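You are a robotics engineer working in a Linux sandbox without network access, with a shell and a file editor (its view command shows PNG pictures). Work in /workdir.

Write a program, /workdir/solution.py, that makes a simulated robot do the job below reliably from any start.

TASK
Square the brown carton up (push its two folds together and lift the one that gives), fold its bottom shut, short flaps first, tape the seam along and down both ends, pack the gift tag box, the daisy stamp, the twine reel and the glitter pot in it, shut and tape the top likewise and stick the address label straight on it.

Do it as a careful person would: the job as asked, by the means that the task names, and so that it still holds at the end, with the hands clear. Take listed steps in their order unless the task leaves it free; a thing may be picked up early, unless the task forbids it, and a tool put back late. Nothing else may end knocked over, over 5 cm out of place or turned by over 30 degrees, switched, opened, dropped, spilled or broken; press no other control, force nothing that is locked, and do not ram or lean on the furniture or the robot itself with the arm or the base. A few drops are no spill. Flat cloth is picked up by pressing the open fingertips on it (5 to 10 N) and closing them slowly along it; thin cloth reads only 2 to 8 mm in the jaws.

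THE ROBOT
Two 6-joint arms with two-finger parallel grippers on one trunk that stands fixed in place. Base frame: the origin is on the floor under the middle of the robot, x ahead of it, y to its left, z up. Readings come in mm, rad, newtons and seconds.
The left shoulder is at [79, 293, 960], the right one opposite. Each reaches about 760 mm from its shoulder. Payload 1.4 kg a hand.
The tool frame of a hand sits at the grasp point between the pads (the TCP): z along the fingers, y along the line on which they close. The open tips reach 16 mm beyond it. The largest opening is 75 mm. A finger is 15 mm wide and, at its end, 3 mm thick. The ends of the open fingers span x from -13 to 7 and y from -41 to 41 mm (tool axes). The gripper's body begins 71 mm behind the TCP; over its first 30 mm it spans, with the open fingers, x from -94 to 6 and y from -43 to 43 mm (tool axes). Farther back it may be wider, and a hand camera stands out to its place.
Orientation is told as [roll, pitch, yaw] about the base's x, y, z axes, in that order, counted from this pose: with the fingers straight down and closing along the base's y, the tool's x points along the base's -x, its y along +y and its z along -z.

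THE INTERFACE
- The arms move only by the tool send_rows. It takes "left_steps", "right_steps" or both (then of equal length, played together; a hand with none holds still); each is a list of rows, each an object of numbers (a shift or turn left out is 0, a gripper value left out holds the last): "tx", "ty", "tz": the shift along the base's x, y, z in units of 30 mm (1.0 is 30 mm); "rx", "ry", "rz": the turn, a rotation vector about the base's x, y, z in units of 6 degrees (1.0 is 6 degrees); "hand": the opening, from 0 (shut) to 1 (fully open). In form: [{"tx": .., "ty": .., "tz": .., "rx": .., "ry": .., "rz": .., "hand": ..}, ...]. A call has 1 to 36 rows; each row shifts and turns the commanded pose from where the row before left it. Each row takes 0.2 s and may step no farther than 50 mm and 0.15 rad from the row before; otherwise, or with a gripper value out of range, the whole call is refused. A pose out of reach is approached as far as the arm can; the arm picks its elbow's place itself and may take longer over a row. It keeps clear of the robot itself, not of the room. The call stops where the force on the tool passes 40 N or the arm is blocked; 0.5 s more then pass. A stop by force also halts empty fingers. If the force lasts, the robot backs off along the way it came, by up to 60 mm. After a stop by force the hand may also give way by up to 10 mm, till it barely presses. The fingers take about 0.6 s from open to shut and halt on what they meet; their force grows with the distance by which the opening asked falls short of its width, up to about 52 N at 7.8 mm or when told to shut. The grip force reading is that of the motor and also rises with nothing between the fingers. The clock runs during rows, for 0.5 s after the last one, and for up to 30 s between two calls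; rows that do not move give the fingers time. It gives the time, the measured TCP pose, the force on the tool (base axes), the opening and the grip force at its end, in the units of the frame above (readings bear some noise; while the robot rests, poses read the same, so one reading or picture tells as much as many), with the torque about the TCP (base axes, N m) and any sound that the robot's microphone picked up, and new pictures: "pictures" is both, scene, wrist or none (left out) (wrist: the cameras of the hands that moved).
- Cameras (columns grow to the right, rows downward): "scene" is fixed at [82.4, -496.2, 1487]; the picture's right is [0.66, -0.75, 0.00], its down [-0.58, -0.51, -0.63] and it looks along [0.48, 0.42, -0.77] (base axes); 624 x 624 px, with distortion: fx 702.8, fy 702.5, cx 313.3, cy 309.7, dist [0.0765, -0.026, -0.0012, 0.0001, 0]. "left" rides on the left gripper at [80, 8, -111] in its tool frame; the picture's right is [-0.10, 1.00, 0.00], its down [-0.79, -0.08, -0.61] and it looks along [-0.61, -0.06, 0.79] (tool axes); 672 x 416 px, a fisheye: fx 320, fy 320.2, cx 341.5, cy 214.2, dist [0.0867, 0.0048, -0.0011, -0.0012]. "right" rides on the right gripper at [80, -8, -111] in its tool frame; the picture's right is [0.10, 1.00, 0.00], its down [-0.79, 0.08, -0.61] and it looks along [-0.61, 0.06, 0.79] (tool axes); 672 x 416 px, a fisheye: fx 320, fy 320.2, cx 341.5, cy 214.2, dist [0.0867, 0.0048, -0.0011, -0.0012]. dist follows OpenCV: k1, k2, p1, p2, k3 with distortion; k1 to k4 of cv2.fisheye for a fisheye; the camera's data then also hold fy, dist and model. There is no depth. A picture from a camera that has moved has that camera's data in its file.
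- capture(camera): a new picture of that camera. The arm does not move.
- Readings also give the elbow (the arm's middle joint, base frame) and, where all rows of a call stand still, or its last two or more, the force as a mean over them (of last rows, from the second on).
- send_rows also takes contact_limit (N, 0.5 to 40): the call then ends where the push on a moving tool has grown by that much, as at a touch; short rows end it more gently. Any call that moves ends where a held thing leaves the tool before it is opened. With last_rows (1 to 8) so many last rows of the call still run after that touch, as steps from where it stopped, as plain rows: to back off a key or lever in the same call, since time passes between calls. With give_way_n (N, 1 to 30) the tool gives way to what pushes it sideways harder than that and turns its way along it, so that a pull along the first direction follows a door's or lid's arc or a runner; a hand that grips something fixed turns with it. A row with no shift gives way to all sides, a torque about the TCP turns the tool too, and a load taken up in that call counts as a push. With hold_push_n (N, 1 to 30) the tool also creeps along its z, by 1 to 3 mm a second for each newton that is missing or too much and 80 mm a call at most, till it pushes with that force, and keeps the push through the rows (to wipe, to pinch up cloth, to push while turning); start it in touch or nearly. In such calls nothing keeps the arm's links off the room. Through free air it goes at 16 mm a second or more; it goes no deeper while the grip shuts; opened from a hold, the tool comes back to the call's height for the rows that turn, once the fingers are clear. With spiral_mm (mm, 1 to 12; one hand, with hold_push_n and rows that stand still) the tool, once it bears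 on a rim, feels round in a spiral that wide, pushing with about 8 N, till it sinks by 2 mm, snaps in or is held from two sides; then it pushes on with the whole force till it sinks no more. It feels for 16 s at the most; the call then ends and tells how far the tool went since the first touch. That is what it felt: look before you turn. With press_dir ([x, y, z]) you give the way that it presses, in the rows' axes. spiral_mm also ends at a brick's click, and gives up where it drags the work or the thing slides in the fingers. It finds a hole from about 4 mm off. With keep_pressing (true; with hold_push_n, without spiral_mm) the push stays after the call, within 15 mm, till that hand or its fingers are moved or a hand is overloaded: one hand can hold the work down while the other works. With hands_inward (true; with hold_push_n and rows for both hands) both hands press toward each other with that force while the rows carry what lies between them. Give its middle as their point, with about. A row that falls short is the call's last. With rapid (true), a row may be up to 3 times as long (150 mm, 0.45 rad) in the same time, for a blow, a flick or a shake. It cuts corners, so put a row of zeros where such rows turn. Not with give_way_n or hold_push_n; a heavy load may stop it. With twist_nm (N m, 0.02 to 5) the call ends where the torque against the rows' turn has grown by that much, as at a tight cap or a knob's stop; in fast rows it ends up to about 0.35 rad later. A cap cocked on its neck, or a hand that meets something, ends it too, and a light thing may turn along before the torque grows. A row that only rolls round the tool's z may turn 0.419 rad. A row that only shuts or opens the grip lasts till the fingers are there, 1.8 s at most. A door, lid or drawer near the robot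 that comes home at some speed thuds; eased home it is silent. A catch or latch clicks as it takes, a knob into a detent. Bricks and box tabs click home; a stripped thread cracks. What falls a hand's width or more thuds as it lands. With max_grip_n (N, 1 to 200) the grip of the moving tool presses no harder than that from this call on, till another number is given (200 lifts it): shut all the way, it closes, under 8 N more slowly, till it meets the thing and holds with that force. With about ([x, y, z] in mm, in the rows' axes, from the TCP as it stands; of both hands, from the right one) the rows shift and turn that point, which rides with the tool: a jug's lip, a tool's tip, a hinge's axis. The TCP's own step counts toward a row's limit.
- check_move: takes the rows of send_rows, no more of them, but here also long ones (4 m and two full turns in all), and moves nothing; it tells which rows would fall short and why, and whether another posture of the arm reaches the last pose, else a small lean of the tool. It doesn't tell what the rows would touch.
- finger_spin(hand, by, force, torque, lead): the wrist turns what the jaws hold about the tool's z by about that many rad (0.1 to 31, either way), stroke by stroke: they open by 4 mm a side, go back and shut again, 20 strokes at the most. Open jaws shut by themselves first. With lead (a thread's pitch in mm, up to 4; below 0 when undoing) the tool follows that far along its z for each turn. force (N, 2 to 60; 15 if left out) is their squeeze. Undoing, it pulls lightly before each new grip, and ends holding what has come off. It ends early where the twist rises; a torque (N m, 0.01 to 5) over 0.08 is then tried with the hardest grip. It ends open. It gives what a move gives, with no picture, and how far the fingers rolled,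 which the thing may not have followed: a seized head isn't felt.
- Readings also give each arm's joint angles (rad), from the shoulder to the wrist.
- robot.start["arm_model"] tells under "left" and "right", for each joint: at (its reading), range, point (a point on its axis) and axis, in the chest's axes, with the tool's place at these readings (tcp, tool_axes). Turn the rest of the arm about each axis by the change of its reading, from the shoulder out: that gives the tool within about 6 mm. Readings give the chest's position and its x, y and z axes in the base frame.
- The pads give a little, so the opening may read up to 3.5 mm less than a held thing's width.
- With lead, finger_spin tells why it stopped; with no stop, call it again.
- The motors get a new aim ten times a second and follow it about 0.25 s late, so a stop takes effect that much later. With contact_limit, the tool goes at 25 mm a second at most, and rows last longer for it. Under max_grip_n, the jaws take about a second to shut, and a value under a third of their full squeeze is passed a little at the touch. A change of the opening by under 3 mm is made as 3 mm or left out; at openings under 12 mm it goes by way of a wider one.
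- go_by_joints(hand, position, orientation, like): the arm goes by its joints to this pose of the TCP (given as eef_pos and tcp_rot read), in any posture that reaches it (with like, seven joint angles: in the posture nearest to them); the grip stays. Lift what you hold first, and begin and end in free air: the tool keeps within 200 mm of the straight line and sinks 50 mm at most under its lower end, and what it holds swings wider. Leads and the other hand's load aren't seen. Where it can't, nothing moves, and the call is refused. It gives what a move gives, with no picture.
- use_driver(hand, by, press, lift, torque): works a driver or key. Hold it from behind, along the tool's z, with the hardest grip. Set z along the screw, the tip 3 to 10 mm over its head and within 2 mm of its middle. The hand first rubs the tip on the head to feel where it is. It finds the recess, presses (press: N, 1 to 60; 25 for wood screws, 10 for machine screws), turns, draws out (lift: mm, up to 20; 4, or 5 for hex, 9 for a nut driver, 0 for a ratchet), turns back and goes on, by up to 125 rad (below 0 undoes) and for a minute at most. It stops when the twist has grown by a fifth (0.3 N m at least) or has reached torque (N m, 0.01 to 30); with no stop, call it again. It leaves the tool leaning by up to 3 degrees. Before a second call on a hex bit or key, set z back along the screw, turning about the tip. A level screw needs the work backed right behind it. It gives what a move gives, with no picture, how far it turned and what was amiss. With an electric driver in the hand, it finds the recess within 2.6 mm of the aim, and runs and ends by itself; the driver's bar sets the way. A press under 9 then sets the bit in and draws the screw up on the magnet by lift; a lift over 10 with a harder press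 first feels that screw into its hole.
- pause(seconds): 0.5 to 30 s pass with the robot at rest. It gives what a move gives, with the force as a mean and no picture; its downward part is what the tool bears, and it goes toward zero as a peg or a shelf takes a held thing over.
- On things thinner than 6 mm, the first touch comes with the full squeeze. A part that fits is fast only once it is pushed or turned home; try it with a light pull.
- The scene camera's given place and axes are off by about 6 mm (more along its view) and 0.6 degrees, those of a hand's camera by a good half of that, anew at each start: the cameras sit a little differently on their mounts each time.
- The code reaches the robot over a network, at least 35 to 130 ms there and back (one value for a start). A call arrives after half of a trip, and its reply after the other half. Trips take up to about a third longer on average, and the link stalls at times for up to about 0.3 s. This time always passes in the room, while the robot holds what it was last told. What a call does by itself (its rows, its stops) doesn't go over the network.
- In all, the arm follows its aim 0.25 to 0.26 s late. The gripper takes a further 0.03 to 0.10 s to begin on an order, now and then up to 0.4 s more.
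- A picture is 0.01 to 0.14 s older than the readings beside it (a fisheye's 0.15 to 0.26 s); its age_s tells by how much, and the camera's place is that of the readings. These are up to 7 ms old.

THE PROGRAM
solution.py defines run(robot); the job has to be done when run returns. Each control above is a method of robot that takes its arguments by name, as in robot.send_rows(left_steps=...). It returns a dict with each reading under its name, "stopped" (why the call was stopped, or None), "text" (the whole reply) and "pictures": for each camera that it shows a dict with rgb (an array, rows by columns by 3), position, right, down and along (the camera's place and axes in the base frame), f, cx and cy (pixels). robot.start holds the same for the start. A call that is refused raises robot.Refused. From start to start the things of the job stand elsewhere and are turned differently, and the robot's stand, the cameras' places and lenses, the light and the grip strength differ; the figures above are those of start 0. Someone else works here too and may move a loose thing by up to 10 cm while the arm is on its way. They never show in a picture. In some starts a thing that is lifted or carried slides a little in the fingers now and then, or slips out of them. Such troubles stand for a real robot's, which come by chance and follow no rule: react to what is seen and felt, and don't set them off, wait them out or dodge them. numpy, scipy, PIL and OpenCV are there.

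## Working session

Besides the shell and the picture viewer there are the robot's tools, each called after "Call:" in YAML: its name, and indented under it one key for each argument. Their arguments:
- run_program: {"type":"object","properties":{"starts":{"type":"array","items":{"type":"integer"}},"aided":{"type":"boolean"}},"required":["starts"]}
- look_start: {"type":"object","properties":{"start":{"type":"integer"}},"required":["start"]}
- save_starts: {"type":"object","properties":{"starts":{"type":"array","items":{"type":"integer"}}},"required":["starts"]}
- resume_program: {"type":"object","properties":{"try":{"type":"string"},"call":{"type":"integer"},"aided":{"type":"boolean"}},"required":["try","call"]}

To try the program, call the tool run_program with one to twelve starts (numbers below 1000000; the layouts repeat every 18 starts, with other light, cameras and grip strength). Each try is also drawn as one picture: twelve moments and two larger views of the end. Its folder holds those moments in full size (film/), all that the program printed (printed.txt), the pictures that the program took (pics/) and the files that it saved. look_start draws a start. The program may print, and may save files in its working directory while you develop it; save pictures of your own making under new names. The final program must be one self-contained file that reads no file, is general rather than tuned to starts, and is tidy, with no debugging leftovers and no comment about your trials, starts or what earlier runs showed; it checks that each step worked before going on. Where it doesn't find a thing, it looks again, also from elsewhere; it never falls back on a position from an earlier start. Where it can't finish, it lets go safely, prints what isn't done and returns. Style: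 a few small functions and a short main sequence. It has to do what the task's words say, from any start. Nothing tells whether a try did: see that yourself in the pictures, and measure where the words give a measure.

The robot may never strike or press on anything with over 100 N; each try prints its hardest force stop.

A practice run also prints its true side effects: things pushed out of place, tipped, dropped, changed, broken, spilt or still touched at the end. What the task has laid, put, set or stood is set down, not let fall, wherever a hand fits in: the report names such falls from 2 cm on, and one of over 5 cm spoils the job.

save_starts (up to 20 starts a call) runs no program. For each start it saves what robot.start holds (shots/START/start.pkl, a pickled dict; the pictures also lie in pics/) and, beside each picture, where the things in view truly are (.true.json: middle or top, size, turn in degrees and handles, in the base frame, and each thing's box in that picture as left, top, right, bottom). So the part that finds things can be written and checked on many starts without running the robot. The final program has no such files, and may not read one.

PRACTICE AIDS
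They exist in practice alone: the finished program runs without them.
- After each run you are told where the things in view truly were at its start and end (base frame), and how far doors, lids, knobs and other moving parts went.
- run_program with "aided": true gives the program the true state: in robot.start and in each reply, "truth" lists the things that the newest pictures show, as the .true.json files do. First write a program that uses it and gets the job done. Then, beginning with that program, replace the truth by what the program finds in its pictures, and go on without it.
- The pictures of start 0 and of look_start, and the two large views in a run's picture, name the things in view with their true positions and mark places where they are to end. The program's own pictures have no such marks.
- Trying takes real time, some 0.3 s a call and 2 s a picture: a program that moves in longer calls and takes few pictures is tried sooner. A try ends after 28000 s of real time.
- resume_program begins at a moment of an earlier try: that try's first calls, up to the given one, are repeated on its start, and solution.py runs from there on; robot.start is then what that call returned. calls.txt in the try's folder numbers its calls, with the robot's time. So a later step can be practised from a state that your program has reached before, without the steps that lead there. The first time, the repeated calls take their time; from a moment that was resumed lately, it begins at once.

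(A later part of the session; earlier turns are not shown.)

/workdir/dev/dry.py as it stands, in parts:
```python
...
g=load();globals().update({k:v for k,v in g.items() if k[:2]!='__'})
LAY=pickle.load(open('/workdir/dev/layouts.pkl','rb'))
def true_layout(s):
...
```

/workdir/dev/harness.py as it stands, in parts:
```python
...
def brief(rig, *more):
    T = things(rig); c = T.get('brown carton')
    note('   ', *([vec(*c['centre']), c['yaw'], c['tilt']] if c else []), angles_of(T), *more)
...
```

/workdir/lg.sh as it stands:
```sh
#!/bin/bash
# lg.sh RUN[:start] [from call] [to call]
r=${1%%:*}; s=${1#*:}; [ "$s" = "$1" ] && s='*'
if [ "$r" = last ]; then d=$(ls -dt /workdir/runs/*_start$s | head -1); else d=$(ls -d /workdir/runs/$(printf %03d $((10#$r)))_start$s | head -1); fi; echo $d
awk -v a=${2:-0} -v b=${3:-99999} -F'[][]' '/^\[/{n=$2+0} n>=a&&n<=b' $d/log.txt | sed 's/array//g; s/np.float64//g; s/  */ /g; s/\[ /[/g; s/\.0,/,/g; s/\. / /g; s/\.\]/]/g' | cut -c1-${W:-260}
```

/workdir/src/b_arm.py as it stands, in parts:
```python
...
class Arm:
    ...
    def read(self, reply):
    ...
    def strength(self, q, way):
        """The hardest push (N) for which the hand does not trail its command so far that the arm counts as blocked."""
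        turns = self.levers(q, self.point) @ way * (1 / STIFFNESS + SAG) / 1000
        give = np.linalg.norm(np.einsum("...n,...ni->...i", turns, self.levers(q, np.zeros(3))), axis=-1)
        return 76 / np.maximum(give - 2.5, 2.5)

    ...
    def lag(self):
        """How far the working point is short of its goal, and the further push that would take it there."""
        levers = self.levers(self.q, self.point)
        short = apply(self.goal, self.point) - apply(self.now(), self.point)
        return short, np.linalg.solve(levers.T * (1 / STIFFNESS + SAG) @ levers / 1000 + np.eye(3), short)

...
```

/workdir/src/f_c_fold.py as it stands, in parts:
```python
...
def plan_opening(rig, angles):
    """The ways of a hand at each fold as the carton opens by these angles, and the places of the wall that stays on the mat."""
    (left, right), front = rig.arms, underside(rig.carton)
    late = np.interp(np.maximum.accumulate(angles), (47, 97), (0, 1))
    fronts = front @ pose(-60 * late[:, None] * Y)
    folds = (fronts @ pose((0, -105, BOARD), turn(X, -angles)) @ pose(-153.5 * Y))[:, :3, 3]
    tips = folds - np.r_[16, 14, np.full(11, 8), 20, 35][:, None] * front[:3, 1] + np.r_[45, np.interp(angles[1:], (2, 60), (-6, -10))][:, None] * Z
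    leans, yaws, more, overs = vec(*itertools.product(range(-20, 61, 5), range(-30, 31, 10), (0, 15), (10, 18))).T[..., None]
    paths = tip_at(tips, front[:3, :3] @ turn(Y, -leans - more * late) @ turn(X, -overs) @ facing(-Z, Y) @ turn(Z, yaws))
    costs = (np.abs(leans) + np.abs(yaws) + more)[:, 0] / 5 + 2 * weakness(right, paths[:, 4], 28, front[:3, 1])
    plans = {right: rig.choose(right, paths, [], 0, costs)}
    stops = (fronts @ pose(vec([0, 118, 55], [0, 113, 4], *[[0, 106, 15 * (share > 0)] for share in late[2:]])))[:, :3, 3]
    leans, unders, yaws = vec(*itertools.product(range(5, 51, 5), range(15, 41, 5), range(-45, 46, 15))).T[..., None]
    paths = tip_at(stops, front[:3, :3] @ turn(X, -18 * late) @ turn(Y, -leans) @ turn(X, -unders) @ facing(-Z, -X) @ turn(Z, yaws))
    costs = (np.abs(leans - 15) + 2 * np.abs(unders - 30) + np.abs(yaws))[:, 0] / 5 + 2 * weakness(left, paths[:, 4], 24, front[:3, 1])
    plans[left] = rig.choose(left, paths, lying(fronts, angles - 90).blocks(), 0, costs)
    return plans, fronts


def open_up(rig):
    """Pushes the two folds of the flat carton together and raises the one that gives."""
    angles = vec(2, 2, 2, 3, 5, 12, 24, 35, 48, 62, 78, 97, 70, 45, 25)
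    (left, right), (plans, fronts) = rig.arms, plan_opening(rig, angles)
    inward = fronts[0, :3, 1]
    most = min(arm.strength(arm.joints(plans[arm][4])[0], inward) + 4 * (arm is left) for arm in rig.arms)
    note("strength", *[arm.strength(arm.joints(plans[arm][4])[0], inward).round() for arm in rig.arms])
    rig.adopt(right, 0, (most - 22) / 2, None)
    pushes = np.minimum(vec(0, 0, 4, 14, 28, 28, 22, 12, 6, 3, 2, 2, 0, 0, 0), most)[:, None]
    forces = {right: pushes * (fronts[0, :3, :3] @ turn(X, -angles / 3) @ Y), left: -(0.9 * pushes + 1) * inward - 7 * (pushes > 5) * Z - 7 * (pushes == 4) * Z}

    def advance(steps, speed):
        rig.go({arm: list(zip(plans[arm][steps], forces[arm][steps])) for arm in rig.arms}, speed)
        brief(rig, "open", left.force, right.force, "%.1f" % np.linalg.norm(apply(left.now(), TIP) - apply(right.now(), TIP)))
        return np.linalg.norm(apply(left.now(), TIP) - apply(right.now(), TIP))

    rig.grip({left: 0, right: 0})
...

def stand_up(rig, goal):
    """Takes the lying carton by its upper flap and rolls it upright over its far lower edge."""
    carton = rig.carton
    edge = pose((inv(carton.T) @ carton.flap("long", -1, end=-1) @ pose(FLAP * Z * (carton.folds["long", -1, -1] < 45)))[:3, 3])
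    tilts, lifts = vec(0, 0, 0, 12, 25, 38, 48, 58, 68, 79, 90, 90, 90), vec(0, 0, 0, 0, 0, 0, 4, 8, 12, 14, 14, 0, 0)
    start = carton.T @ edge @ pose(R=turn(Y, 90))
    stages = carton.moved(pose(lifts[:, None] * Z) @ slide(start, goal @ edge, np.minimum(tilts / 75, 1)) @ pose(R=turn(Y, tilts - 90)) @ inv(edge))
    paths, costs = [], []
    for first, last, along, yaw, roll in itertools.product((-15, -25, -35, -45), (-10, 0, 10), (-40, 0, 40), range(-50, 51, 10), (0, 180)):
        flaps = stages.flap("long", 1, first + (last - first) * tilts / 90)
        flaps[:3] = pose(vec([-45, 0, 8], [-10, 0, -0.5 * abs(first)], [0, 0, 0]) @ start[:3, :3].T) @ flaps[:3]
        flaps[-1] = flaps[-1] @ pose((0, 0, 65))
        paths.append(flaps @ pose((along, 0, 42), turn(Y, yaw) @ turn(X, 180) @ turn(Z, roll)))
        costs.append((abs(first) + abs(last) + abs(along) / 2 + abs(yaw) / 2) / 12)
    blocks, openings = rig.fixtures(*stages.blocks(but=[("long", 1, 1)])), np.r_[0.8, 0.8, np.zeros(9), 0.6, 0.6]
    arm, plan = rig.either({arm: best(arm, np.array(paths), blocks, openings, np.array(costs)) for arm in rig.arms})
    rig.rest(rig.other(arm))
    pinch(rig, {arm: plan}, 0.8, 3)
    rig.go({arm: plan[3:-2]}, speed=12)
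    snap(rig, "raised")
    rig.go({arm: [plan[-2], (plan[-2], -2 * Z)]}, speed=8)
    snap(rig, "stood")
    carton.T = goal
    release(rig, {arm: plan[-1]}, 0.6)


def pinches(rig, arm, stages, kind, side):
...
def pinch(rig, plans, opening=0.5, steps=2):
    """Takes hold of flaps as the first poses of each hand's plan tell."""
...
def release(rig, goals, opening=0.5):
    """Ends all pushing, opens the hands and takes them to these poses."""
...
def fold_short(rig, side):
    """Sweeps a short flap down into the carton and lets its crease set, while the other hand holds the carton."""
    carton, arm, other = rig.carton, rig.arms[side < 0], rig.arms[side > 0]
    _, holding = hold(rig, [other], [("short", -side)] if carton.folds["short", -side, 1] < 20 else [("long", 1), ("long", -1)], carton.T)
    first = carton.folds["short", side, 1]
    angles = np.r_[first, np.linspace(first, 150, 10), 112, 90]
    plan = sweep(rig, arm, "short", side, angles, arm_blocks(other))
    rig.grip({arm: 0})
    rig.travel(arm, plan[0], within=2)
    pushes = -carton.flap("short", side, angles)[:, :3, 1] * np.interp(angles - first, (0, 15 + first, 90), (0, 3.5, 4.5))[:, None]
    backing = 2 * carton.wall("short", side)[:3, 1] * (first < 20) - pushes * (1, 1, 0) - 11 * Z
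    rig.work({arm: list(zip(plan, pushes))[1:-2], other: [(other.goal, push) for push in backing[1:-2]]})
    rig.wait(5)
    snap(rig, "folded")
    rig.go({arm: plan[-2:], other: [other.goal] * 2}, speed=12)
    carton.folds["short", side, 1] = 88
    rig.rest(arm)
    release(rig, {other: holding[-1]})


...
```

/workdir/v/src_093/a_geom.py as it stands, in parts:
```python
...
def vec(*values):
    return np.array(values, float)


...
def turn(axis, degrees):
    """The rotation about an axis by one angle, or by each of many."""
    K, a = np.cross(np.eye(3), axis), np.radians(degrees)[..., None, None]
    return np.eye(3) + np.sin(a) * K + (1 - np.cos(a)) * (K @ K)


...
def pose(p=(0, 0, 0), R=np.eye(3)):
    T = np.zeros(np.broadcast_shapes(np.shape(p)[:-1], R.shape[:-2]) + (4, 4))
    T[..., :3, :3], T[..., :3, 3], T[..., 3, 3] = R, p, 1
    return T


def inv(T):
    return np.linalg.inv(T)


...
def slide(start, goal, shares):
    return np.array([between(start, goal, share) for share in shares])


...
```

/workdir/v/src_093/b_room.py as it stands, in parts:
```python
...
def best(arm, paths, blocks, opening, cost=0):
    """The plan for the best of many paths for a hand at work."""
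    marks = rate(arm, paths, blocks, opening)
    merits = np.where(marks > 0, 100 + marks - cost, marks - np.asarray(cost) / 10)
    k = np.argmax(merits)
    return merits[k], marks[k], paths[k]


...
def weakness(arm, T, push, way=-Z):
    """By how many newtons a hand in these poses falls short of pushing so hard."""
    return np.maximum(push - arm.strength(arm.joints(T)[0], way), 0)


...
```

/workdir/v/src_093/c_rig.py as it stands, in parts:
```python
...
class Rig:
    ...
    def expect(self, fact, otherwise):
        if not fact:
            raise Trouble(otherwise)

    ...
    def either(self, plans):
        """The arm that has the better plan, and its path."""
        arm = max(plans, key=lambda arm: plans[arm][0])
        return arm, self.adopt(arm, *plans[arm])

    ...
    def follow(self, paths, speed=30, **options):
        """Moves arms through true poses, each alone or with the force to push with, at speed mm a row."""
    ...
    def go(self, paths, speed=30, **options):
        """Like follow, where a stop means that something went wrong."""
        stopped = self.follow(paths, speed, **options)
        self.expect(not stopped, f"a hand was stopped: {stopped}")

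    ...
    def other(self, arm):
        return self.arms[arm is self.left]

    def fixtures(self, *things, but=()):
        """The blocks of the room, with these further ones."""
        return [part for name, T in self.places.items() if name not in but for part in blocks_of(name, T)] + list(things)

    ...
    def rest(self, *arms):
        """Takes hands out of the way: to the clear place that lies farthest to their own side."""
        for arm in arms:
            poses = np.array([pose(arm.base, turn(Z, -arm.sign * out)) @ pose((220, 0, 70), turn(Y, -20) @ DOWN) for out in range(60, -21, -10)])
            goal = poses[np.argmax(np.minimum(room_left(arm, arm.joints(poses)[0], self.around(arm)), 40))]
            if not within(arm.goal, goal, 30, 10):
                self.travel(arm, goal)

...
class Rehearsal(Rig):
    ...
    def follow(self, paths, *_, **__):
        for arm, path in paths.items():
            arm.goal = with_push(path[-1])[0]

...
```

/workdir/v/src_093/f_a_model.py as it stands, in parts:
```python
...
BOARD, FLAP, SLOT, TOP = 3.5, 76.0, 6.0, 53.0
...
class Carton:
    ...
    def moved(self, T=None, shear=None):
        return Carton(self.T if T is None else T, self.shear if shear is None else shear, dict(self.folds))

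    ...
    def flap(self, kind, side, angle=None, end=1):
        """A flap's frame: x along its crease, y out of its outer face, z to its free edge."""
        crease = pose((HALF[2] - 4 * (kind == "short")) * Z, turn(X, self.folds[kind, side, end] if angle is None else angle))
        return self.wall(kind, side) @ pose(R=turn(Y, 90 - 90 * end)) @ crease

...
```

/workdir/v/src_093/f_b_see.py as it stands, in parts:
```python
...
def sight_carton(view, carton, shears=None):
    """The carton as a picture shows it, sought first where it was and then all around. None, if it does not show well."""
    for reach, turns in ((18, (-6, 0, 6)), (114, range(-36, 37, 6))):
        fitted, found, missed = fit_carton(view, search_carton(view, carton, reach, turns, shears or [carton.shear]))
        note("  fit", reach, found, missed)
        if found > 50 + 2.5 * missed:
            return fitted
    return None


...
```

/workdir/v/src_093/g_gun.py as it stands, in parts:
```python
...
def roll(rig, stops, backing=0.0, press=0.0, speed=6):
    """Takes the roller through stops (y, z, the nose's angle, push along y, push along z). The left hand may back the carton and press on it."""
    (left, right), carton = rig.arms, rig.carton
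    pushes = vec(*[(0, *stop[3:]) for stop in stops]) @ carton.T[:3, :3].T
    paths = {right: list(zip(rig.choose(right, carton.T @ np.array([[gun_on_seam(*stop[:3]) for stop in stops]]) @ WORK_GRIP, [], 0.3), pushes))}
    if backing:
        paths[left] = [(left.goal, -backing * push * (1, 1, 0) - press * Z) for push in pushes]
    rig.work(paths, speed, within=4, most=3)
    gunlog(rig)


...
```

```bash
cd /workdir; for s in 0 3; do W=210 ./lg.sh 93:$s 40 | grep -v "fit\|plan\|CHECKP\|approach"; done
```

```text
/workdir/runs/093_start0
[55] [3 28.1 3.8 29.9 3.2 1.6 1.2 2.5]
[55] [2.4 0.9 2.5 2.8 1.7 1.4]
[55] right 8 6 [0.2 -0.7 0.1 -0.3 -1.2 -3 ] [1 -0.7 -5.3] [-4 -10.9 0.3]
[56] ===== find the things
[60] find gun scene score 0.58 moved [27.4 5.1] err [-6.3 -14.3] -0.9
[61] find feeder scene score 0.93 moved [17.9 2.1] err [-4 -13.2] 0.1
[62] find tray scene score 0.57 moved [15.6 3 ] err [-2.2 -14 ] -1.0
[63] find gift tag box scene score 0.79 moved [54.8 2.6] err [-3 -13.1] -3.7
[64] find daisy stamp scene score 0.84 moved [60 1.9] err [-4 -14] -3.0
[65] find twine reel scene score 0.58 moved [61.3 0 ] err [-3.9 -13 ] -1.0
[66] find glitter pot scene score 0.63 moved [62.2 0 ] err [-3.6 -11 ] -1.0
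[66] ===== open the carton
[67] located [468.9 -188.4 746.3] shear -86.6 moved [14.8 17 ] flaps [6.5 -0 -0.7 1.2] 
[67] rehearsed trial [0] 1.1
[67] strength 20.0 27.0
[75] open [0.4 15.8 9.8] [-4.5 -12.7 -2.3] 370.2
[76] lw5 open [3.2 23.8 9.6] [-6.6 -23.1 -1.5] 371.4
[77] lw27 open [11.1 19.9 9.8] [-6.1 -20.9 4.4] 360.9
[78] lw49 open [8.8 5.1 3.9] [-3.9 -6.3 0.9] 338.0
[79] lw101 open [-3.6 2.9 1.2] [-5.6 -2.3 0.3] 244.1
[80] lw40 open [2.4 0.3 -0.9] [-0.3 0.9 2.6] 390.5
[85] located [452.4 -224.7 791.1] shear -49.9 moved [5.8 1.9] err [-3.3 -12 -0.2] -0.1 tilt 0 flaps [-1.8 -0 -0.9 0.9] 
[85] ===== stand it up
[86] located [452.7 -225 790.9] shear -50.2 moved [0.5 0 ] err [-2.9 -12.1 -0.2] -0.1 tilt 0 flaps [-2 -0 -0.4 0.4] 
[86] rehearsed stand_up [0] 3.0
[93] pinched [2.7]
[95] [360 -41 863] -64.0 77 lw38 raised
[97] [368 -37 865] -64.0 83 bb8 rb-4 lw36 stood
[100] ===== square it
[101] located [455.9 -71.8 867 ] shear -54.2 moved [61.4 1.8] err [1.6 -8 1 ] -0.4 tilt 90 flaps [-2 8.3 -9.2 12.6] lw36
[101] rehearsed trial [2] 1.5
[108] pinched [2.5, 2.5]
[114] located [369.3 -124.7 867 ] shear -1.0 moved [6.3 0.3] err [-3.4 -13.4 1 ] -0.4 tilt 90 flaps [-2 -2 -9.2 12.6] lw88
[114] ===== fold the bottom's short flaps
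[115] located [369.3 -124.7 867 ] shear -1.0 moved [0 0] err [-3.4 -13.4 1 ] -0.4 tilt 90 flaps [-2 -2 -9.2 17.8] lw88
[115] rehearsed trial [0] 2.5
[116] located [369.3 -124.7 867 ] shear -1.0 moved [0 0] err [-3.3 -13.4 1 ] -0.4 tilt 90 flaps [-2 -2 -9.2 18.8] lw88
[123] pinched [2.5]
[126] [304 -125 866] -75.0 90 lb55 fb-4 lw85 bent
[131] located [378.8 -122.8 867 ] shear -4.8 moved [9.6 4.4] err [-2.8 -12.4 1 ] -1.0 tilt 90 flaps [36 -1.2 -8.3 22.9] lb30 lw84
[136] pinched [2.5]
[139] [304 -124 866] -73.0 90 lb31 lw84 l [-0.3 -0.5 -2.1] [0 0 0] r [-1.8 -0.8 -3.1] [0 0 -11]
[140] [304 -124 867] -73.0 90 lb43 fb-3 lw84 l [1.8 -3.8 -0.5] [0.1 -0.8 -1 ] r [-1.3 -1.3 -2.7] [-0.1 0.5 -11.5]
[143] [307 -127 869] -75.0 90 lb56 rb3 fb-3 lw85 l [0.2 -5.5 -0.6] [0.5 -3.9 -3.3] r [-2.2 1.8 -3.2] [-0.1 1.2 -12.9]
[146] [307 -129 869] -75.0 90 lb70 rb3 fb-4 lw86 l [1.1 -6.7 -0.4] [1 -6.6 -6.1] r [-1.8 2.2 -3.3] [-0.1 2.1 -14.5]
[149] [308 -129 866] -75.0 90 lb92 lw87 l [-0.5 6.4 5.9] [0.3 -4.5 -4.2] r [-1.4 -0.4 -3.9] [0.4 2 -16.4]
[152] [308 -129 866] -75.0 90 lb99 lw87 l [0.8 4.2 2.2] [-0.4 0.2 -1.7] r [-1.7 0.3 -3.1] [0.9 1.2 -17.7]
[154] [308 -129 866] -75.0 90 lb111 lw87 l [0.8 -2 -1.1] [-0.3 1.2 -3 ] r [-1.8 0.4 -3.1] [1 0.3 -17.7]
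[157] [308 -129 866] -75.0 90 lb133 lw87 l [2.2 -3.1 6.1] [-0.1 1.8 -1.1] r [-2.2 1.9 -3.1] [1 -0.5 -17.7]
[159] [309 -129 866] -75.0 90 lb137 lw87 l [-0.7 -2.3 -3.8] [-0.2 2.1 -1.4] r [-3 1.9 -3.5] [1 -1.1 -17.6]
[162] [309 -129 866] -75.0 90 lb154 lw87 l [1.1 -1.9 2.7] [-0.1 2.4 0.6] r [-3.1 1.8 -3.5] [0.8 -1.4 -17.6]
[164] [309 -129 866] -75.0 90 lb154 lw87 folded
[172] TROUBLE the carton is not to be seen as it should stand persist/fold_shorts/fold_both_shorts/locate/expect
[173] [310 -126 866] -75.0 90 lb119 lw87 trouble
[181] TROUBLE the carton is not to be seen as it should stand persist/fold_shorts/locate/expect
[182] [310 -126 866] -75.0 90 lb119 lw87 trouble
[190] TROUBLE the carton is not to be seen as it should stand persist/fold_shorts/locate/expect
[191] [310 -126 866] -75.0 90 lb119 lw87 trouble
[197] GAVE UP fold the bottom's short flaps
/workdir/runs/093_start3
[55] [2 2.6 1 2.1 2.6 2 1.3 2.2]
[55] [2.1 3 1.1 3 2.8 3.2 1.9 2.9]
[55] right 8 8 [-0.3 -0.8 0.4 1.6 1.8 -0.7] [0.8 -2.4 -2.5] [16.7 -2.2 -1.2]
[56] ===== find the things
[60] find gun scene score 0.66 moved [33.8 15.8] err [8.5 -3.2] 0.7
[61] find feeder scene score 0.69 moved [15.4 0.3] err [9.1 -0.1] -0.8
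[62] find tray scene score 0.50 moved [25 2.4] err [10.7 -4.4] -0.8
[63] find gift tag box scene score 0.67 moved [58.1 2.7] err [9.1 1.4] -3.5
[64] find daisy stamp scene score 0.75 moved [57.7 2.7] err [9.5 -1.7] -3.4
[65] find twine reel scene score 0.59 moved [64 0] err [9.4 0.8] -0.8
[66] find glitter pot scene score 0.56 moved [59 0] err [8.5 2 ] -0.8
[66] ===== open the carton
[67] located [494.2 -146.5 746.7] shear -86.3 moved [16.9 7.6] err [9.5 3.4 -0.2] 0.3 tilt 0 flaps [-1 2.7 -3.1 2 ] 
[67] rehearsed trial [1] 1.9
[75] [495 -74 742] -98.0 0 r [-2.8 -2.5 -5.2] [-0.1 -0.1 -13.8]
[78] [495 -74 742] -98.0 0 r [-15.9 -5.3 -7.8] [-2.3 -0.9 -16.1]
[81] [478 -79 742] -97.0 0 r [-14.2 -6.1 -6.9] [-4.2 -1.8 -14 ]
[84] [458 -84 742] -95.0 0 r [-11.8 -5.9 -7 ] [-3.8 -1.9 -14.7]
[87] [452 -86 742] -94.0 0 r [-21.5 -9.5 -7.9] [-3.9 -2.2 -14.2]
[89] located [379.4 -192.5 748.1] shear -85.3 moved [59.7 2.4] err [8.7 2.9 -0.2] -0.4 tilt 0 flaps [0.2 0.9 0.6 0.8] 
[89] strength 27.0 30.0
[99] [372 -108 742] -92.0 0 open [-1.9 19.3 11.3] [-1.9 -12.6 0.1] 371.6
[100] STOPPED stopped in row 10 (right hand): the arm was blocked; the commanded pose is now the measured one erect/open_up/advance
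[100] TROUBLE a hand was stopped: stopped in row 10 (right hand): the arm was blocked; the commanded pose is now the measured one persist/erect/open_up/advance/go/expect
[101] [373 -111 742] -91.0 0 trouble
[108] located [378.6 -177.5 746.8] shear -86.2 moved [15 0.1] err [9.8 4 -0.3] -0.4 tilt 0 flaps [0.2 2.4 -0 0.4] 
[108] rehearsed trial [0] 2.3
[108] strength 25.0 29.0
[116] [373 -93 743] -93.0 0 open [-3.7 19.3 11.5] [0.5 -14.3 -2.7] 370.2
[117] [374 -93 742] -92.0 0 lw6 open [-2.6 31.2 11.6] [-0.4 -26.7 -0.3] 371.3
[118] [374 -94 742] -92.0 0 lw27 open [-3.2 26.1 12.6] [-1.6 -19.6 4 ] 361.5
[119] [374 -95 742] -92.0 0 lw48 open [4.9 4.1 0.5] [-0.1 -4.1 -0.9] 339.5
[120] [370 -158 747] -91.0 3 lw100 open [1 2.6 -0.1] [-5.7 -3.5 -1.1] 244.9
[121] [370 -159 746] -91.0 2 lw39 open [0.2 1.6 0.2] [-1.7 1.5 1.6] 386.2
[126] located [377.4 -216 789.3] shear -51.7 moved [4.1 1.2] err [8.6 3.2 -0.3] -0.2 tilt 0 flaps [0 6.4 -4.3 0 ] 
[126] ===== stand it up
[127] located [377.4 -216 789.3] shear -51.7 moved [0 0] err [8.6 3.2 -0.3] -0.2 tilt 0 flaps [-0 9.1 -4.6 0 ] 
[127] rehearsed stand_up [0] 1.7
[134] pinched [2.7]
[136] [353 -27 864] -61.0 79 lw29 raised
[138] [364 -21 866] -61.0 85 bb10 rb-7 lw27 stood
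[143] ===== square it
[147] located [453.2 -52.1 867 ] shear -59.4 moved [59.7 4.2] err [8.8 3.3 1 ] -1.0 tilt 90 flaps [4.1 9 2.4 -1.3] lw29
[147] rehearsed trial [5] 1.5
[158] pinched [2.7, 2.7]
[165] located [407.7 -95.6 867 ] shear -1.3 moved [4.3 1.8] err [9.2 0.1 1 ] -0.4 tilt 90 flaps [1.7 -3.1 2.7 -2.5] lw87
[165] ===== fold the bottom's short flaps
[166] located [407.7 -95.6 867 ] shear -1.3 moved [0 0] err [9.2 0.1 1 ] -0.4 tilt 90 flaps [1.4 -3.1 2.7 -2.6] lw87
[166] rehearsed trial [6] 0.6
[167] located [407.7 -95.6 867 ] shear -1.3 moved [0 0] err [9.2 0.1 1 ] -0.4 tilt 90 flaps [1.2 -3.1 2.7 -2.6] lw87
[175] pinched [2.7]
[178] [332 -127 866] -64.0 90 lb55 lw87 bent
[183] located [414.8 -92.1 867 ] shear -4.7 moved [8 4] err [9.7 0.8 1 ] -0.4 tilt 90 flaps [30 -1.7 3.2 -2.7] lb30 lw84
[189] pinched [2.7]
[192] [334 -124 866] -60.0 90 lb30 lw84 l [1.2 -0.2 -1.4] [0 0 0] r [0.3 -0.3 -1.9] [0 0 -11]
[193] [334 -124 866] -60.0 90 lb36 lw84 l [2.5 -2.4 0.6] [0.5 -0.8 -1 ] r [-0.3 -0.2 -2.2] [-0.1 0.7 -11.4]
[196] [336 -125 867] -61.0 90 lb52 fb-3 lw84 l [1.7 -5.8 1.7] [1.7 -3.2 -2.9] r [-0.4 0.2 -1.7] [0.1 1.1 -12.3]
[199] [338 -127 869] -62.0 90 rb3 lb64 fb-5 lw85 l [2.8 -10 -0.2] [2.7 -7 -5.8] r [-1.3 2.6 -1.4] [0.3 1.5 -13.2]
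[202] [339 -126 866] -62.0 90 lb77 fb-3 lw87 l [0.9 -14 -0 ] [1.9 -6.3 -7 ] r [-0.2 0.3 -1.9] [0.6 1.5 -13.9]
[205] [340 -127 866] -62.0 90 lb102 lw87 l [-2.6 10.2 6.6] [-0.1 -2.4 -3.5] r [-1.1 1.1 -1.9] [1.2 0.9 -15 ]
[208] [340 -127 866] -62.0 90 lb102 lw87 l [-3.6 8 -4 ] [-2.4 2.9 -1.1] r [-1.5 0.7 -2.4] [1.7 0.6 -16 ]
[211] [340 -127 866] -62.0 90 lb131 lw87 l [6.6 -7.4 -0.7] [-1.3 2.3 -2.8] r [-1.5 0.5 -2.3] [2.1 0.3 -17 ]
[214] [340 -127 866] -62.0 90 lb144 lw87 l [2 -3.8 2.9] [-0.4 1.6 -2 ] r [-1.8 1.1 -2.4] [2.3 -0.1 -17.3]
[215] [340 -127 866] -62.0 90 lb151 lw87 l [-1.4 1.4 1.3] [-0.5 1.9 -0.9] r [-2.1 2 -2.4] [2.5 -0.6 -17.3]
[217] [340 -127 866] -62.0 90 lb152 lw87 folded
[223] located [419.1 -92.3 867 ] shear -1.3 moved [4.3 2 ] err [8.8 -0.1 1 ] -0.4 tilt 90 flaps [111 -1.8 2.2 -2.1] lb113 lw87
[229] pinched [2.7]
[232] [338 -125 866] -63.0 90 rb55 lb91 lw88 bent
[237] located [416.7 -91.7 867 ] shear -1.0 moved [2.5 0.9] err [9 0 1] -0.5 tilt 90 flaps [111 30 2.4 -2.7] rb30 lb91 lw87
[244] pinched [2.7]
[249] [339 -125 866] -62.0 90 rb30 lb91 lw87 r [0.1 0.1 1.5] [0 0 0] l [1.3 -1 -3.7] [0 0 -11]
[250] [339 -125 866] -62.0 90 rb38 lb91 lw87 r [-0.7 2.1 -0.2] [-0.4 0.6 -0.4] l [0.3 -1.2 -3.3] [0.8 -1.4 -11.8]
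[251] [339 -125 866] -62.0 90 rb52 lb91 lw87 r [-1.5 1.6 -0.3] [-0.6 1.2 -1.5] l [-0.8 -1 -4.7] [1.3 -2.4 -12.5]
[254] [340 -125 866] -62.0 90 rb67 lb91 lw91 r [0.5 4.2 0.5] [-0.7 2.5 -2.9] l [-0.4 -0.6 -5 ] [2.1 -4.3 -15 ]
[255] [340 -125 866] -62.0 90 rb83 lb91 lw92 r [0.7 4.6 1 ] [-0.4 2.3 -3.7] l [-0.4 -1.1 -4.3] [2.1 -4.5 -15.9]
[256] [340 -125 866] -62.0 90 rb98 lb91 lw92 r [1.5 -4.3 1.1] [0 2 -3.9] l [-0.2 -0.9 -3.1] [1.8 -3.9 -16.1]
[258] [340 -125 866] -62.0 90 rb112 lb91 lw92 r [-0.2 -1.1 1.3] [0.5 0.6 -3.5] l [0.1 -0.1 -5 ] [1.2 -2.8 -14.9]
[260] [340 -125 866] -62.0 90 rb125 lb91 lw92 r [-1 -1.6 0.5] [1 -0.7 -3.4] l [-0.4 -0.9 -4.3] [0.7 -1.8 -13.7]
[263] [340 -125 866] -62.0 90 rb136 lb91 lw87 r [0.1 0.3 2.6] [1 -1.9 -1.7] l [-0.6 -0.6 -5.3] [0.4 -1.1 -12.9]
[266] [340 -125 866] -62.0 90 rb149 lb91 lw87 r [-0.7 2.1 0.6] [0.8 -2.2 -0.4] l [-0.6 -0.6 -5.1] [0.1 -0.6 -12.4]
[268] [340 -125 866] -62.0 90 rb150 lb91 lw87 folded
[275] located [418.4 -92.2 867 ] shear -1.1 moved [1.7 0.3] err [9.4 -0.9 1 ] -0.8 tilt 90 flaps [111 96 1.8 -1.2] lb91 rb93 lw87
[275] ALL DONE
```

```bash
cd /workdir; for s in 0 3 16 17; do grep CHECKP runs/093_start$s/log.txt | cut -d' ' -f1,3- | tr '\n' ';'; echo; done; for s in 16 17; do W=210 ./lg.sh 93:$s 40 | grep -v "fit\|plan\|CHECKP\|approach\| [lr] \[\|find"; done; cd dev; DRAW=1 python3 sheet.py 93:0 101,114,131,173 100,120,500,520 400 4
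```

```text
[0] 0 t 0 real 0 cpu 1;[56] 1 t 74.3 real 86 cpu 11;[66] 2 t 78.8 real 98 cpu 12;[85] 3 t 135.3 real 174 cpu 27;[100] 4 t 165.0 real 212 cpu 30;[114] 5 t 209.2 real 283 cpu 48;
[0] 0 t 0 real 0 cpu 1;[56] 1 t 75.5 real 93 cpu 10;[66] 2 t 80.1 real 112 cpu 12;[126] 3 t 186.1 real 257 cpu 24;[143] 4 t 217.9 real 303 cpu 27;[165] 5 t 275.7 real 383 cpu 47;[275] 6 t 480.3 real 680 cpu 83;
[0] 0 t 0 real 0 cpu 1;[56] 1 t 78.9 real 93 cpu 10;[65] 2 t 82.4 real 108 cpu 12;[86] 3 t 133.8 real 178 cpu 18;[101] 4 t 165.2 real 219 cpu 20;[116] 5 t 210.7 real 297 cpu 42;[223] 6 t 401.7 real 557 cpu 62;
[0] 0 t 0 real 0 cpu 1;[56] 1 t 76.7 real 86 cpu 10;[65] 2 t 80.2 real 98 cpu 11;[86] 3 t 130.7 real 166 cpu 17;[103] 4 t 165.4 real 210 cpu 21;[118] 5 t 210.8 real 286 cpu 43;[252] 6 t 468.6 real 652 cpu 82;
/workdir/runs/093_start16
[55] [2.6 2.4 1.3 4.2 1.8 1.6 1.5 2.4]
[55] [2.7 2.3 2 3.3 1.8 1.9 1.6 2.6]
[55] right 8 8 [0.4 -0.4 -0.7 -3 -1.3 2.4] [3.4 -1.7 3.8] [-25.5 -2.7 0.1]
[65] ===== open the carton
[66] located [414.2 -213.1 747.3] shear -85.8 moved [15.6 0.1] err [-10.8 3.4 -0.2] 0.0 tilt 0 flaps [0.7 0.6 1.1 0.8] 
[66] rehearsed trial [0] 1.2
[66] strength 23.0 24.0
[76] [425 -131 742] -90.0 0 open [1.9 15.1 9.8] [-0.7 -14.6 -0.2] 374.1
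[77] [425 -131 742] -90.0 0 lw3 open [0.7 25.7 10.1] [-0.6 -25.6 0.3] 376.2
[78] [425 -131 742] -90.0 0 lw25 open [-2 24.1 8.5] [-1.1 -23.2 5.8] 366.4
[79] [425 -131 742] -90.0 0 lw47 open [5.6 4.2 0.1] [-0.5 -7.2 1.7] 343.0
[80] [423 -195 747] -90.0 3 lw103 open [-1.8 2.4 1 ] [-5.2 -3.1 0.2] 240.6
[81] [421 -196 746] -90.0 2 lw42 open [-1.5 1.5 1.8] [-1.2 2.3 1 ] 384.1
[86] located [411.2 -251.3 792.4] shear -48.7 moved [5.2 0.4] err [-10.2 2.4 -0.3] 0.4 tilt 0 flaps [-0.8 4 -1 -1.8] 
[86] ===== stand it up
[87] located [411.2 -251.3 792.4] shear -48.7 moved [0 0] err [-10.2 2.4 -0.3] 0.4 tilt 0 flaps [-1.1 4.1 -1.1 -2.4] 
[87] rehearsed stand_up [0] 4.0
[94] pinched [2.6]
[96] [393 -60 873] -67.0 85 bb-2 lw25 raised
[98] [396 -61 871] -67.0 86 lw25 stood
[101] ===== square it
[102] located [449 -118.9 867 ] shear -59.6 moved [35.5 1.3] err [-10.2 3.4 1 ] -1.5 tilt 90 flaps [3.2 -1.1 -3.6 -2.5] bb-5 lw29
[102] rehearsed trial [10] 1.9
[110] pinched [2.6, 2.6]
[116] located [374 -134.8 867 ] shear -0.1 moved [0.4 0.4] err [-10.1 -0.1 1 ] 0.1 tilt 90 flaps [2 -3.4 -6.2 -1 ] bb-5 lw89
[116] ===== fold the bottom's short flaps
[117] located [374 -134.8 867 ] shear 0.0 moved [0 0] err [-10 -0.2 1 ] 0.1 tilt 90 flaps [1.9 -3.4 -6.1 -1.1] bb-5 lw89
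[117] rehearsed trial [0] 1.7
[118] located [374 -134.7 867 ] shear -0.0 moved [0 0] err [-10.1 -0.1 1 ] 0.1 tilt 90 flaps [1.9 -3.6 -6.1 -1.1] bb-5 lw89
[124] pinched [2.6]
[127] [316 -160 866] -69.0 90 lb55 bb-5 lw88 bent
[132] located [382 -130.7 867 ] shear -3.7 moved [8.9 4.2] err [-9.8 0.3 1 ] -0.7 tilt 90 flaps [30 -1.6 -4.1 -1.8] lb30 bb-5 lw85
[138] pinched [2.6]
[169] [327 -159 866] -66.0 90 lb152 bb-5 lw87 folded
[175] located [387.3 -131 867 ] shear -0.8 moved [5.3 1.8] err [-11 -1.4 1 ] -0.5 tilt 90 flaps [108 -2.2 -7.3 -2 ] bb-5 lb113 lw87
[181] pinched [2.6]
[184] [325 -159 866] -66.0 90 rb56 bb-5 lb92 lw88 bent
[189] located [385.7 -131 867 ] shear -0.9 moved [1.6 1 ] err [-10.2 -0.5 1 ] -0.4 tilt 90 flaps [108 27 -5.1 -2 ] rb31 bb-5 lb92 lw87
[196] pinched [2.6]
[217] [328 -159 866] -66.0 90 rb145 lb92 bb-5 lw87 folded
[223] located [388.1 -131.9 867 ] shear -0.7 moved [2.6 0.6] err [-10.9 -2 1 ] -1.0 tilt 90 flaps [108 87 -5.3 -0.9] lb92 bb-5 rb89 lw87
[223] ALL DONE
/workdir/runs/093_start17
[55] [2.4 26.9 2.2 2.2 2.2 4.2 2.8 1.1]
[55] [1.9 1 2 2.2 2.4 2.6 2 ]
[55] right 8 7 [0.4 -0.5 -0.3 1.8 -0.3 2.6] [4.8 2 0.4] [12.3 3.7 -2.2]
[65] ===== open the carton
[66] located [429.1 -203.3 747.3] shear -85.9 moved [15.7 0.1] err [3.3 13.3 -0.2] 0.6 tilt 0 flaps [1.8 1.4 0.1 0.1] 
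[66] rehearsed trial [0] 0.9
[66] strength 23.0 24.0
[76] [425 -131 742] -89.0 0 open [-4.5 18.6 9.1] [4.5 -15.9 -2 ] 374.9
[77] [425 -131 742] -89.0 0 lw4 open [-3.8 27.4 8.7] [3 -24.2 -0.9] 375.7
[78] [425 -133 742] -90.0 0 lw26 open [-0.7 22 7.2] [-3 -20.4 6.1] 365.7
[79] [424 -134 743] -89.0 0 lw47 open [2.4 5.7 2.2] [-1 -6.6 0.2] 342.9
[80] [423 -195 748] -87.0 3 lw102 open [0 2.1 0.2] [-5.5 -3 -1.4] 242.4
[81] [422 -197 747] -88.0 3 lw41 open [-0.1 0.9 1.5] [-4.4 2.6 1.1] 384.1
[86] located [428.3 -243.3 791.9] shear -49.2 moved [2.7 2.5] err [4.1 11.7 -0.3] 0.1 tilt 0 flaps [-1 2.7 -0.9 0.4] 
[86] ===== stand it up
[87] located [428.2 -243.3 791.9] shear -49.2 moved [0.1 0 ] err [4.1 11.7 -0.3] 0.1 tilt 0 flaps [-1.1 2.7 -1.4 0.4] 
[87] rehearsed stand_up [0] 4.3
[96] pinched [2.5]
[98] [336 -87 867] -66.0 86 bb-3 lw37 raised
[100] [344 -80 869] -66.0 92 bb3 lw32 stood
[103] ===== square it
[104] located [409.4 -113.4 867 ] shear -55.4 moved [11.9 2.8] err [3.1 11.5 1 ] 0.3 tilt 90 flaps [2 -3.9 -2.5 -2.4] bb-3 lw33
[104] rehearsed trial [8] 0.5
[112] pinched [2.5, 2.5]
[118] located [428.4 -114.4 867 ] shear -0.2 moved [1 0.5] err [3.8 9.6 1 ] 0.2 tilt 90 flaps [2.1 -2.9 -4.4 -2.5] bb-3 lw89
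[118] ===== fold the bottom's short flaps
[119] located [428.3 -114.4 867 ] shear -0.3 moved [0.1 0 ] err [3.7 9.7 1 ] 0.2 tilt 90 flaps [2.1 -2.9 -4.6 -1 ] bb-3 lw89
[119] rehearsed trial [9] 0.6
[120] located [428.3 -114.3 867 ] shear -0.3 moved [0.1 0 ] err [3.7 9.7 1 ] 0.3 tilt 90 flaps [2.1 -3 -4.7 -1 ] bb-3 lw89
[127] pinched [2.5]
[130] [354 -151 866] -70.0 90 lb55 bb-3 lw88 bent
[135] located [433.3 -115.5 867 ] shear -1.7 moved [5.1 2.3] err [4.1 9.4 1 ] 0.5 tilt 90 flaps [33 -1.6 -2 -1.9] lb30 bb-3 lw87
[140] pinched [2.5]
[167] [357 -152 866] -67.0 90 lb152 bb-3 lw87 folded
[173] located [431.5 -116.4 867 ] shear -1.3 moved [1.9 0.9] err [2.9 7.9 1 ] 0.4 tilt 90 flaps [102 -2.2 -9.6 -1.5] bb-3 lb105 lw87
[179] pinched [2.5]
[182] [355 -152 866] -68.0 90 rb56 bb-3 lb91 lw88 bent
[187] located [430.7 -113.1 867 ] shear -1.3 moved [3.4 0.7] err [3.5 9.4 1 ] 0.1 tilt 90 flaps [102 27 -2.9 -3.4] rb31 bb-3 lb91 lw88
[193] pinched [2.5]
[205] STOPPED stopped in row 2 (left hand): the arm was blocked; the commanded pose is now the measured one fold_shorts/fold_both_shorts/fold_short/work
[207] STOPPED stopped in row 2 (left hand): the arm was blocked; the commanded pose is now the measured one fold_shorts/fold_both_shorts/fold_short/work
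[209] STOPPED stopped in row 1 (left hand): the arm was blocked; the commanded pose is now the measured one fold_shorts/fold_both_shorts/fold_short/work
[209] TROUBLE a hand was stopped at work: stopped in row 1 (left hand): the arm was blocked; the commanded pose is now the measured one persist/fold_shorts/fold_both_shorts/fold_short/work/expect
[210] [361 -148 866] -66.0 90 rb112 lb91 bb-3 lw90 trouble
[218] located [442.3 -108.8 867 ] shear -1.6 moved [12.3 0.6] err [4.2 9.4 1 ] 0.7 tilt 90 flaps [102 47 -2.2 0.5] lb91 rb66 lw87
[218] rehearsed trial [0] 3.3
[219] located [442.2 -108.8 867 ] shear -1.5 moved [0.1 0 ] err [4.1 9.2 1 ] 0.7 tilt 90 flaps [102 48 -2.2 0.6] lb91 rb66 lw87
[227] pinched [2.5]
[246] [369 -147 866] -67.0 90 rb143 lb91 bb-3 lw87 folded
[252] located [444.7 -109.7 867 ] shear -1.5 moved [2.6 0.8] err [4.2 9.3 1 ] -0.1 tilt 90 flaps [102 87 -2.4 -1.1] lb91 bb-3 rb85 lw87
[252] ALL DONE
/workdir/runs/093_start0 4
```

View /workdir/v/a.png

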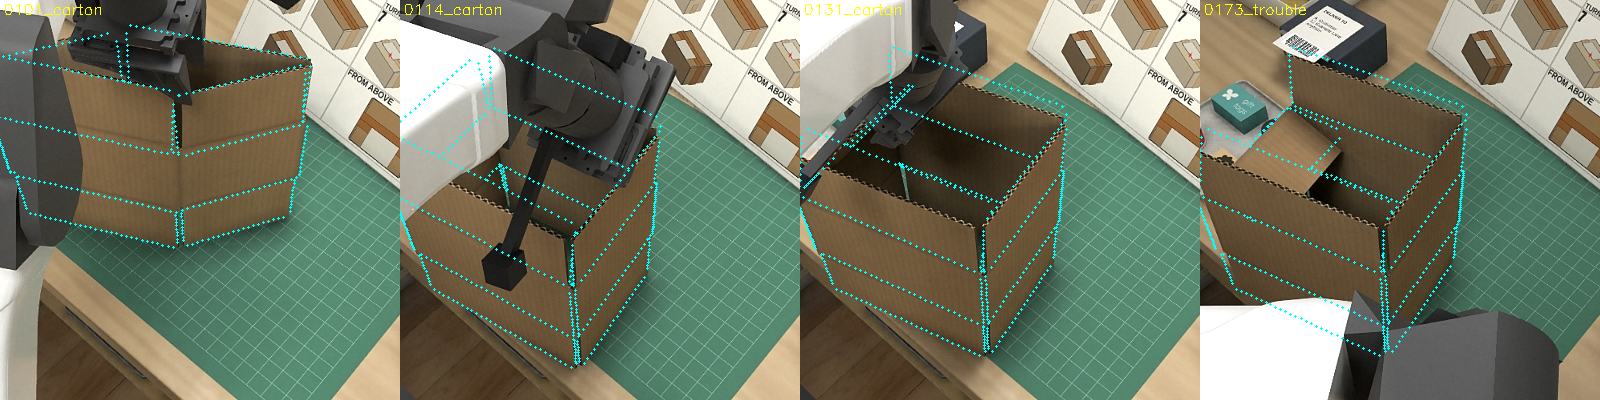

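```bash
cd /workdir; cat > dev/ed.py <<'E'
def sub(f,a,b,n=1):
    f='/workdir/src/'+f if '/' not in f else f
    s=open(f).read(); assert s.count(a)==n,(f,a,s.count(a)); open(f,'w').write(s.replace(a,b))
def fn(f,name,new):
    "replace a top-level function or a method"
    import re
    f='/workdir/src/'+f; s=open(f).read()
    m=re.search(r'^( *)def %s\(.*?(?=\n+^\1(?:def |class |@)|\n+^[^\s]|\n*\Z)'%name,s,re.S|re.M); assert m,name
    open(f,'w').write(s[:m.start()]+new.strip('\n')+s[m.end():])
E
python3 - <<'E'
import sys; sys.path.insert(0,'/workdir/dev')
from ed import *
sub('b_arm.py','return 76 /','return 72 /')
sub('f_c_fold.py','vec(0, 0, 4, 14, 28, 28, 22,','vec(0, 0, 4, 14, 25, 25, 21,')
sub('f_c_fold.py','weakness(right, paths[:, 4], 28,','weakness(right, paths[:, 4], 25,')
sub('f_c_fold.py','weakness(left, paths[:, 4], 24,','weakness(left, paths[:, 4], 22,')
sub('f_c_fold.py','(most - 22) / 2','(most - 18.5) / 2')
fn('f_c_fold.py','stand_up','''
def stand_up(rig, goal):
    """Takes the lying carton by its upper flap, draws its far lower edge to the goal while raising it, and rolls it upright over that edge."""
    carton = rig.carton
    edge = pose((inv(carton.T) @ carton.flap("long", -1, end=-1) @ pose(FLAP * Z * (carton.folds["long", -1, -1] < 45)))[:3, 3])
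    tilts, lifts = vec(0, 0, 0, 12, 25, 38, 50, 61, 72, 72, 81, 90, 90, 90), vec(0, 0, 0, 0, 0, 3, 7, 10, 12, 0, 0, 0, 0, 0)
    start = carton.T @ edge @ pose(R=turn(Y, 90))
    stages = carton.moved(pose(lifts[:, None] * Z) @ slide(start, goal @ edge, np.minimum(tilts / 72, 1)) @ pose(R=turn(Y, tilts - 90)) @ inv(edge))
    paths, costs = [], []
    for first, last, along, yaw, roll in itertools.product((-15, -25, -35, -45), (-4, 4, 12), (-40, 0, 40), range(-50, 51, 10), (0, 180)):
        flaps = stages.flap("long", 1, np.interp(tilts, (0, 72, 90), (first, -6, last)))
        flaps[:3] = pose(vec([-45, 0, 8], [-10, 0, -0.5 * abs(first)], [0, 0, 0]) @ start[:3, :3].T) @ flaps[:3]
        flaps[-1] = flaps[-1] @ pose((0, 0, 55))
        paths.append(flaps @ pose((along, 0, 42), turn(Y, yaw) @ turn(X, 180) @ turn(Z, roll)))
        costs.append((abs(first) + last + abs(along) / 2 + abs(yaw) / 2) / 12)
    blocks, openings = rig.fixtures(*stages.blocks(but=[("long", 1, 1)])), np.r_[0.8, 0.8, np.zeros(10), 0.6, 0.6]
    arm, plan = rig.either({arm: best(arm, np.array(paths), blocks, openings, np.array(costs)) for arm in rig.arms})
    rig.rest(rig.other(arm))
    pinch(rig, {arm: plan}, 0.8, 3)
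    rig.go({arm: plan[3:9]}, speed=12)
    brief(rig, "raised", arm.lag()[0])
    rig.go({arm: [(T, -2 * Z) for T in plan[9:-1]]}, speed=10)
    brief(rig, "stood", arm.lag()[0])
    carton.T = goal
    release(rig, {arm: plan[-1]}, 0.6)
''')
fn('c_rig.py','work','''
    def work(self, paths, speed=10, within=5, most=7, helper=None):
        """Follows paths of (pose, push) against a resistance. Each push but the helper's is mended by up to so many newtons as its hand lags."""
        extras = {arm: np.zeros(3) for arm in paths}
        for goals in zip(*paths.values()):
            for attempt in range(3):
                stopped = self.follow({arm: [(T, push + extras[arm])] for arm, (T, push) in zip(paths, goals)}, speed)
                self.expect(attempt < 2 or not stopped, f"a hand was stopped at work: {stopped}")
                lags = {arm: arm.lag() for arm in paths if arm is not helper}
                for arm, (_, more) in lags.items():
                    extras[arm] = (extras[arm] + 0.8 * more) / max(np.linalg.norm(extras[arm] + 0.8 * more) / most, 1) * (not stopped)
                if not stopped and all(np.linalg.norm(short) < within for short, _ in lags.values()):
                    break
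            brief(self, *[x for arm in paths for x in (arm.side[0], arm.lag()[0], arm.push)])
''')
sub('f_c_fold.py','for push in backing[1:-2]]})','for push in backing[1:-2]]}, within=7, helper=other)')
sub('f_c_fold.py','np.linspace(first, 150, 10), 112, 90]','np.linspace(first, 150, 10 - int(first // 15)), 112, 90]')
sub('f_c_fold.py','- pushes * (1, 1, 0) - 11 * Z','- pushes * (1, 1, 0) - 13 * Z')
sub('g_gun.py','rig.work(paths, speed, within=4, most=3)','rig.work(paths, speed, within=4, most=3, helper=left)')
sub('f_b_see.py','''        if found > 50 + 2.5 * missed:
            return fitted''','''        if found > 50 + 2.5 * missed:
            return carton.moved(fitted.T, fitted.shear)''')
E
cd dev; time FROM=2 TO=3 OMP_NUM_THREADS=1 python3 d1.py all 2>&1 | sort -n
```

```text
0 |2erect <0:2.4> r6 l3 S19/26 r2  |3stand <0:4.6> r5  cpu2
1 |2erect <0:2.0> r6 l2 S21/28 r3  |3stand TROUBLE there is no place where the hands can do the work cpu4
2 |2erect <0:0.4> r2 l0 S22/28 r4  |3stand <0:4.5> r4  cpu2
3 |2erect <1:2.3> r7 r5 l2 S23/24 r3  |3stand <0:5.7> l6  cpu3
4 |2erect <1:-0.2> r7 r4 l1 S17/18 r-0!  |3stand <0:3.9> r4  cpu2
5 |2erect TROUBLE there is no place where the hands can do the work cpu3
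6 |2erect <0:1.1> r1 l1 S21/22 r2  |3stand <0:6.2> l6  cpu2
7 |2erect <1:1.1> r8 r6 l1 S20/23 r2  |3stand <0:4.6> l5  cpu3
8 |2erect <0:1.0> r6 l1 S17/22 r1  |3stand <0:2.9> l3  cpu2
9 |2erect <1:2.4> r8 r5 l2 S23/26 r4  |3stand <0:2.2> r2  cpu2
10 |2erect <0:1.0> r6 l1 S21/26 r3  |3stand TROUBLE there is no place where the hands can do the work cpu4
11 |2erect <1:0.9> r7 r6 l3 S22/20 r1  |3stand <0:4.1> r4  cpu3
12 |2erect <1:0.7> r8 r2 l1 S23/27 r4  |3stand <0:4.6> r5  cpu3
13 |2erect TROUBLE there is no place where the hands can do the work cpu4
14 |2erect TROUBLE there is no place where the hands can do the work cpu3
15 |2erect <1:0.8> r7 r6 l2 S21/20 r1  |3stand <0:4.2> r4  cpu2
16 |2erect <0:1.0> r6 l1 S21/23 r2  |3stand <0:4.5> l5  cpu2
17 |2erect <0:0.8> r6 l1 S18/22 r2  |3stand <0:4.7> l5  cpu2
real	0m26.429s
user	0m47.381s
sys	0m0.870s
```

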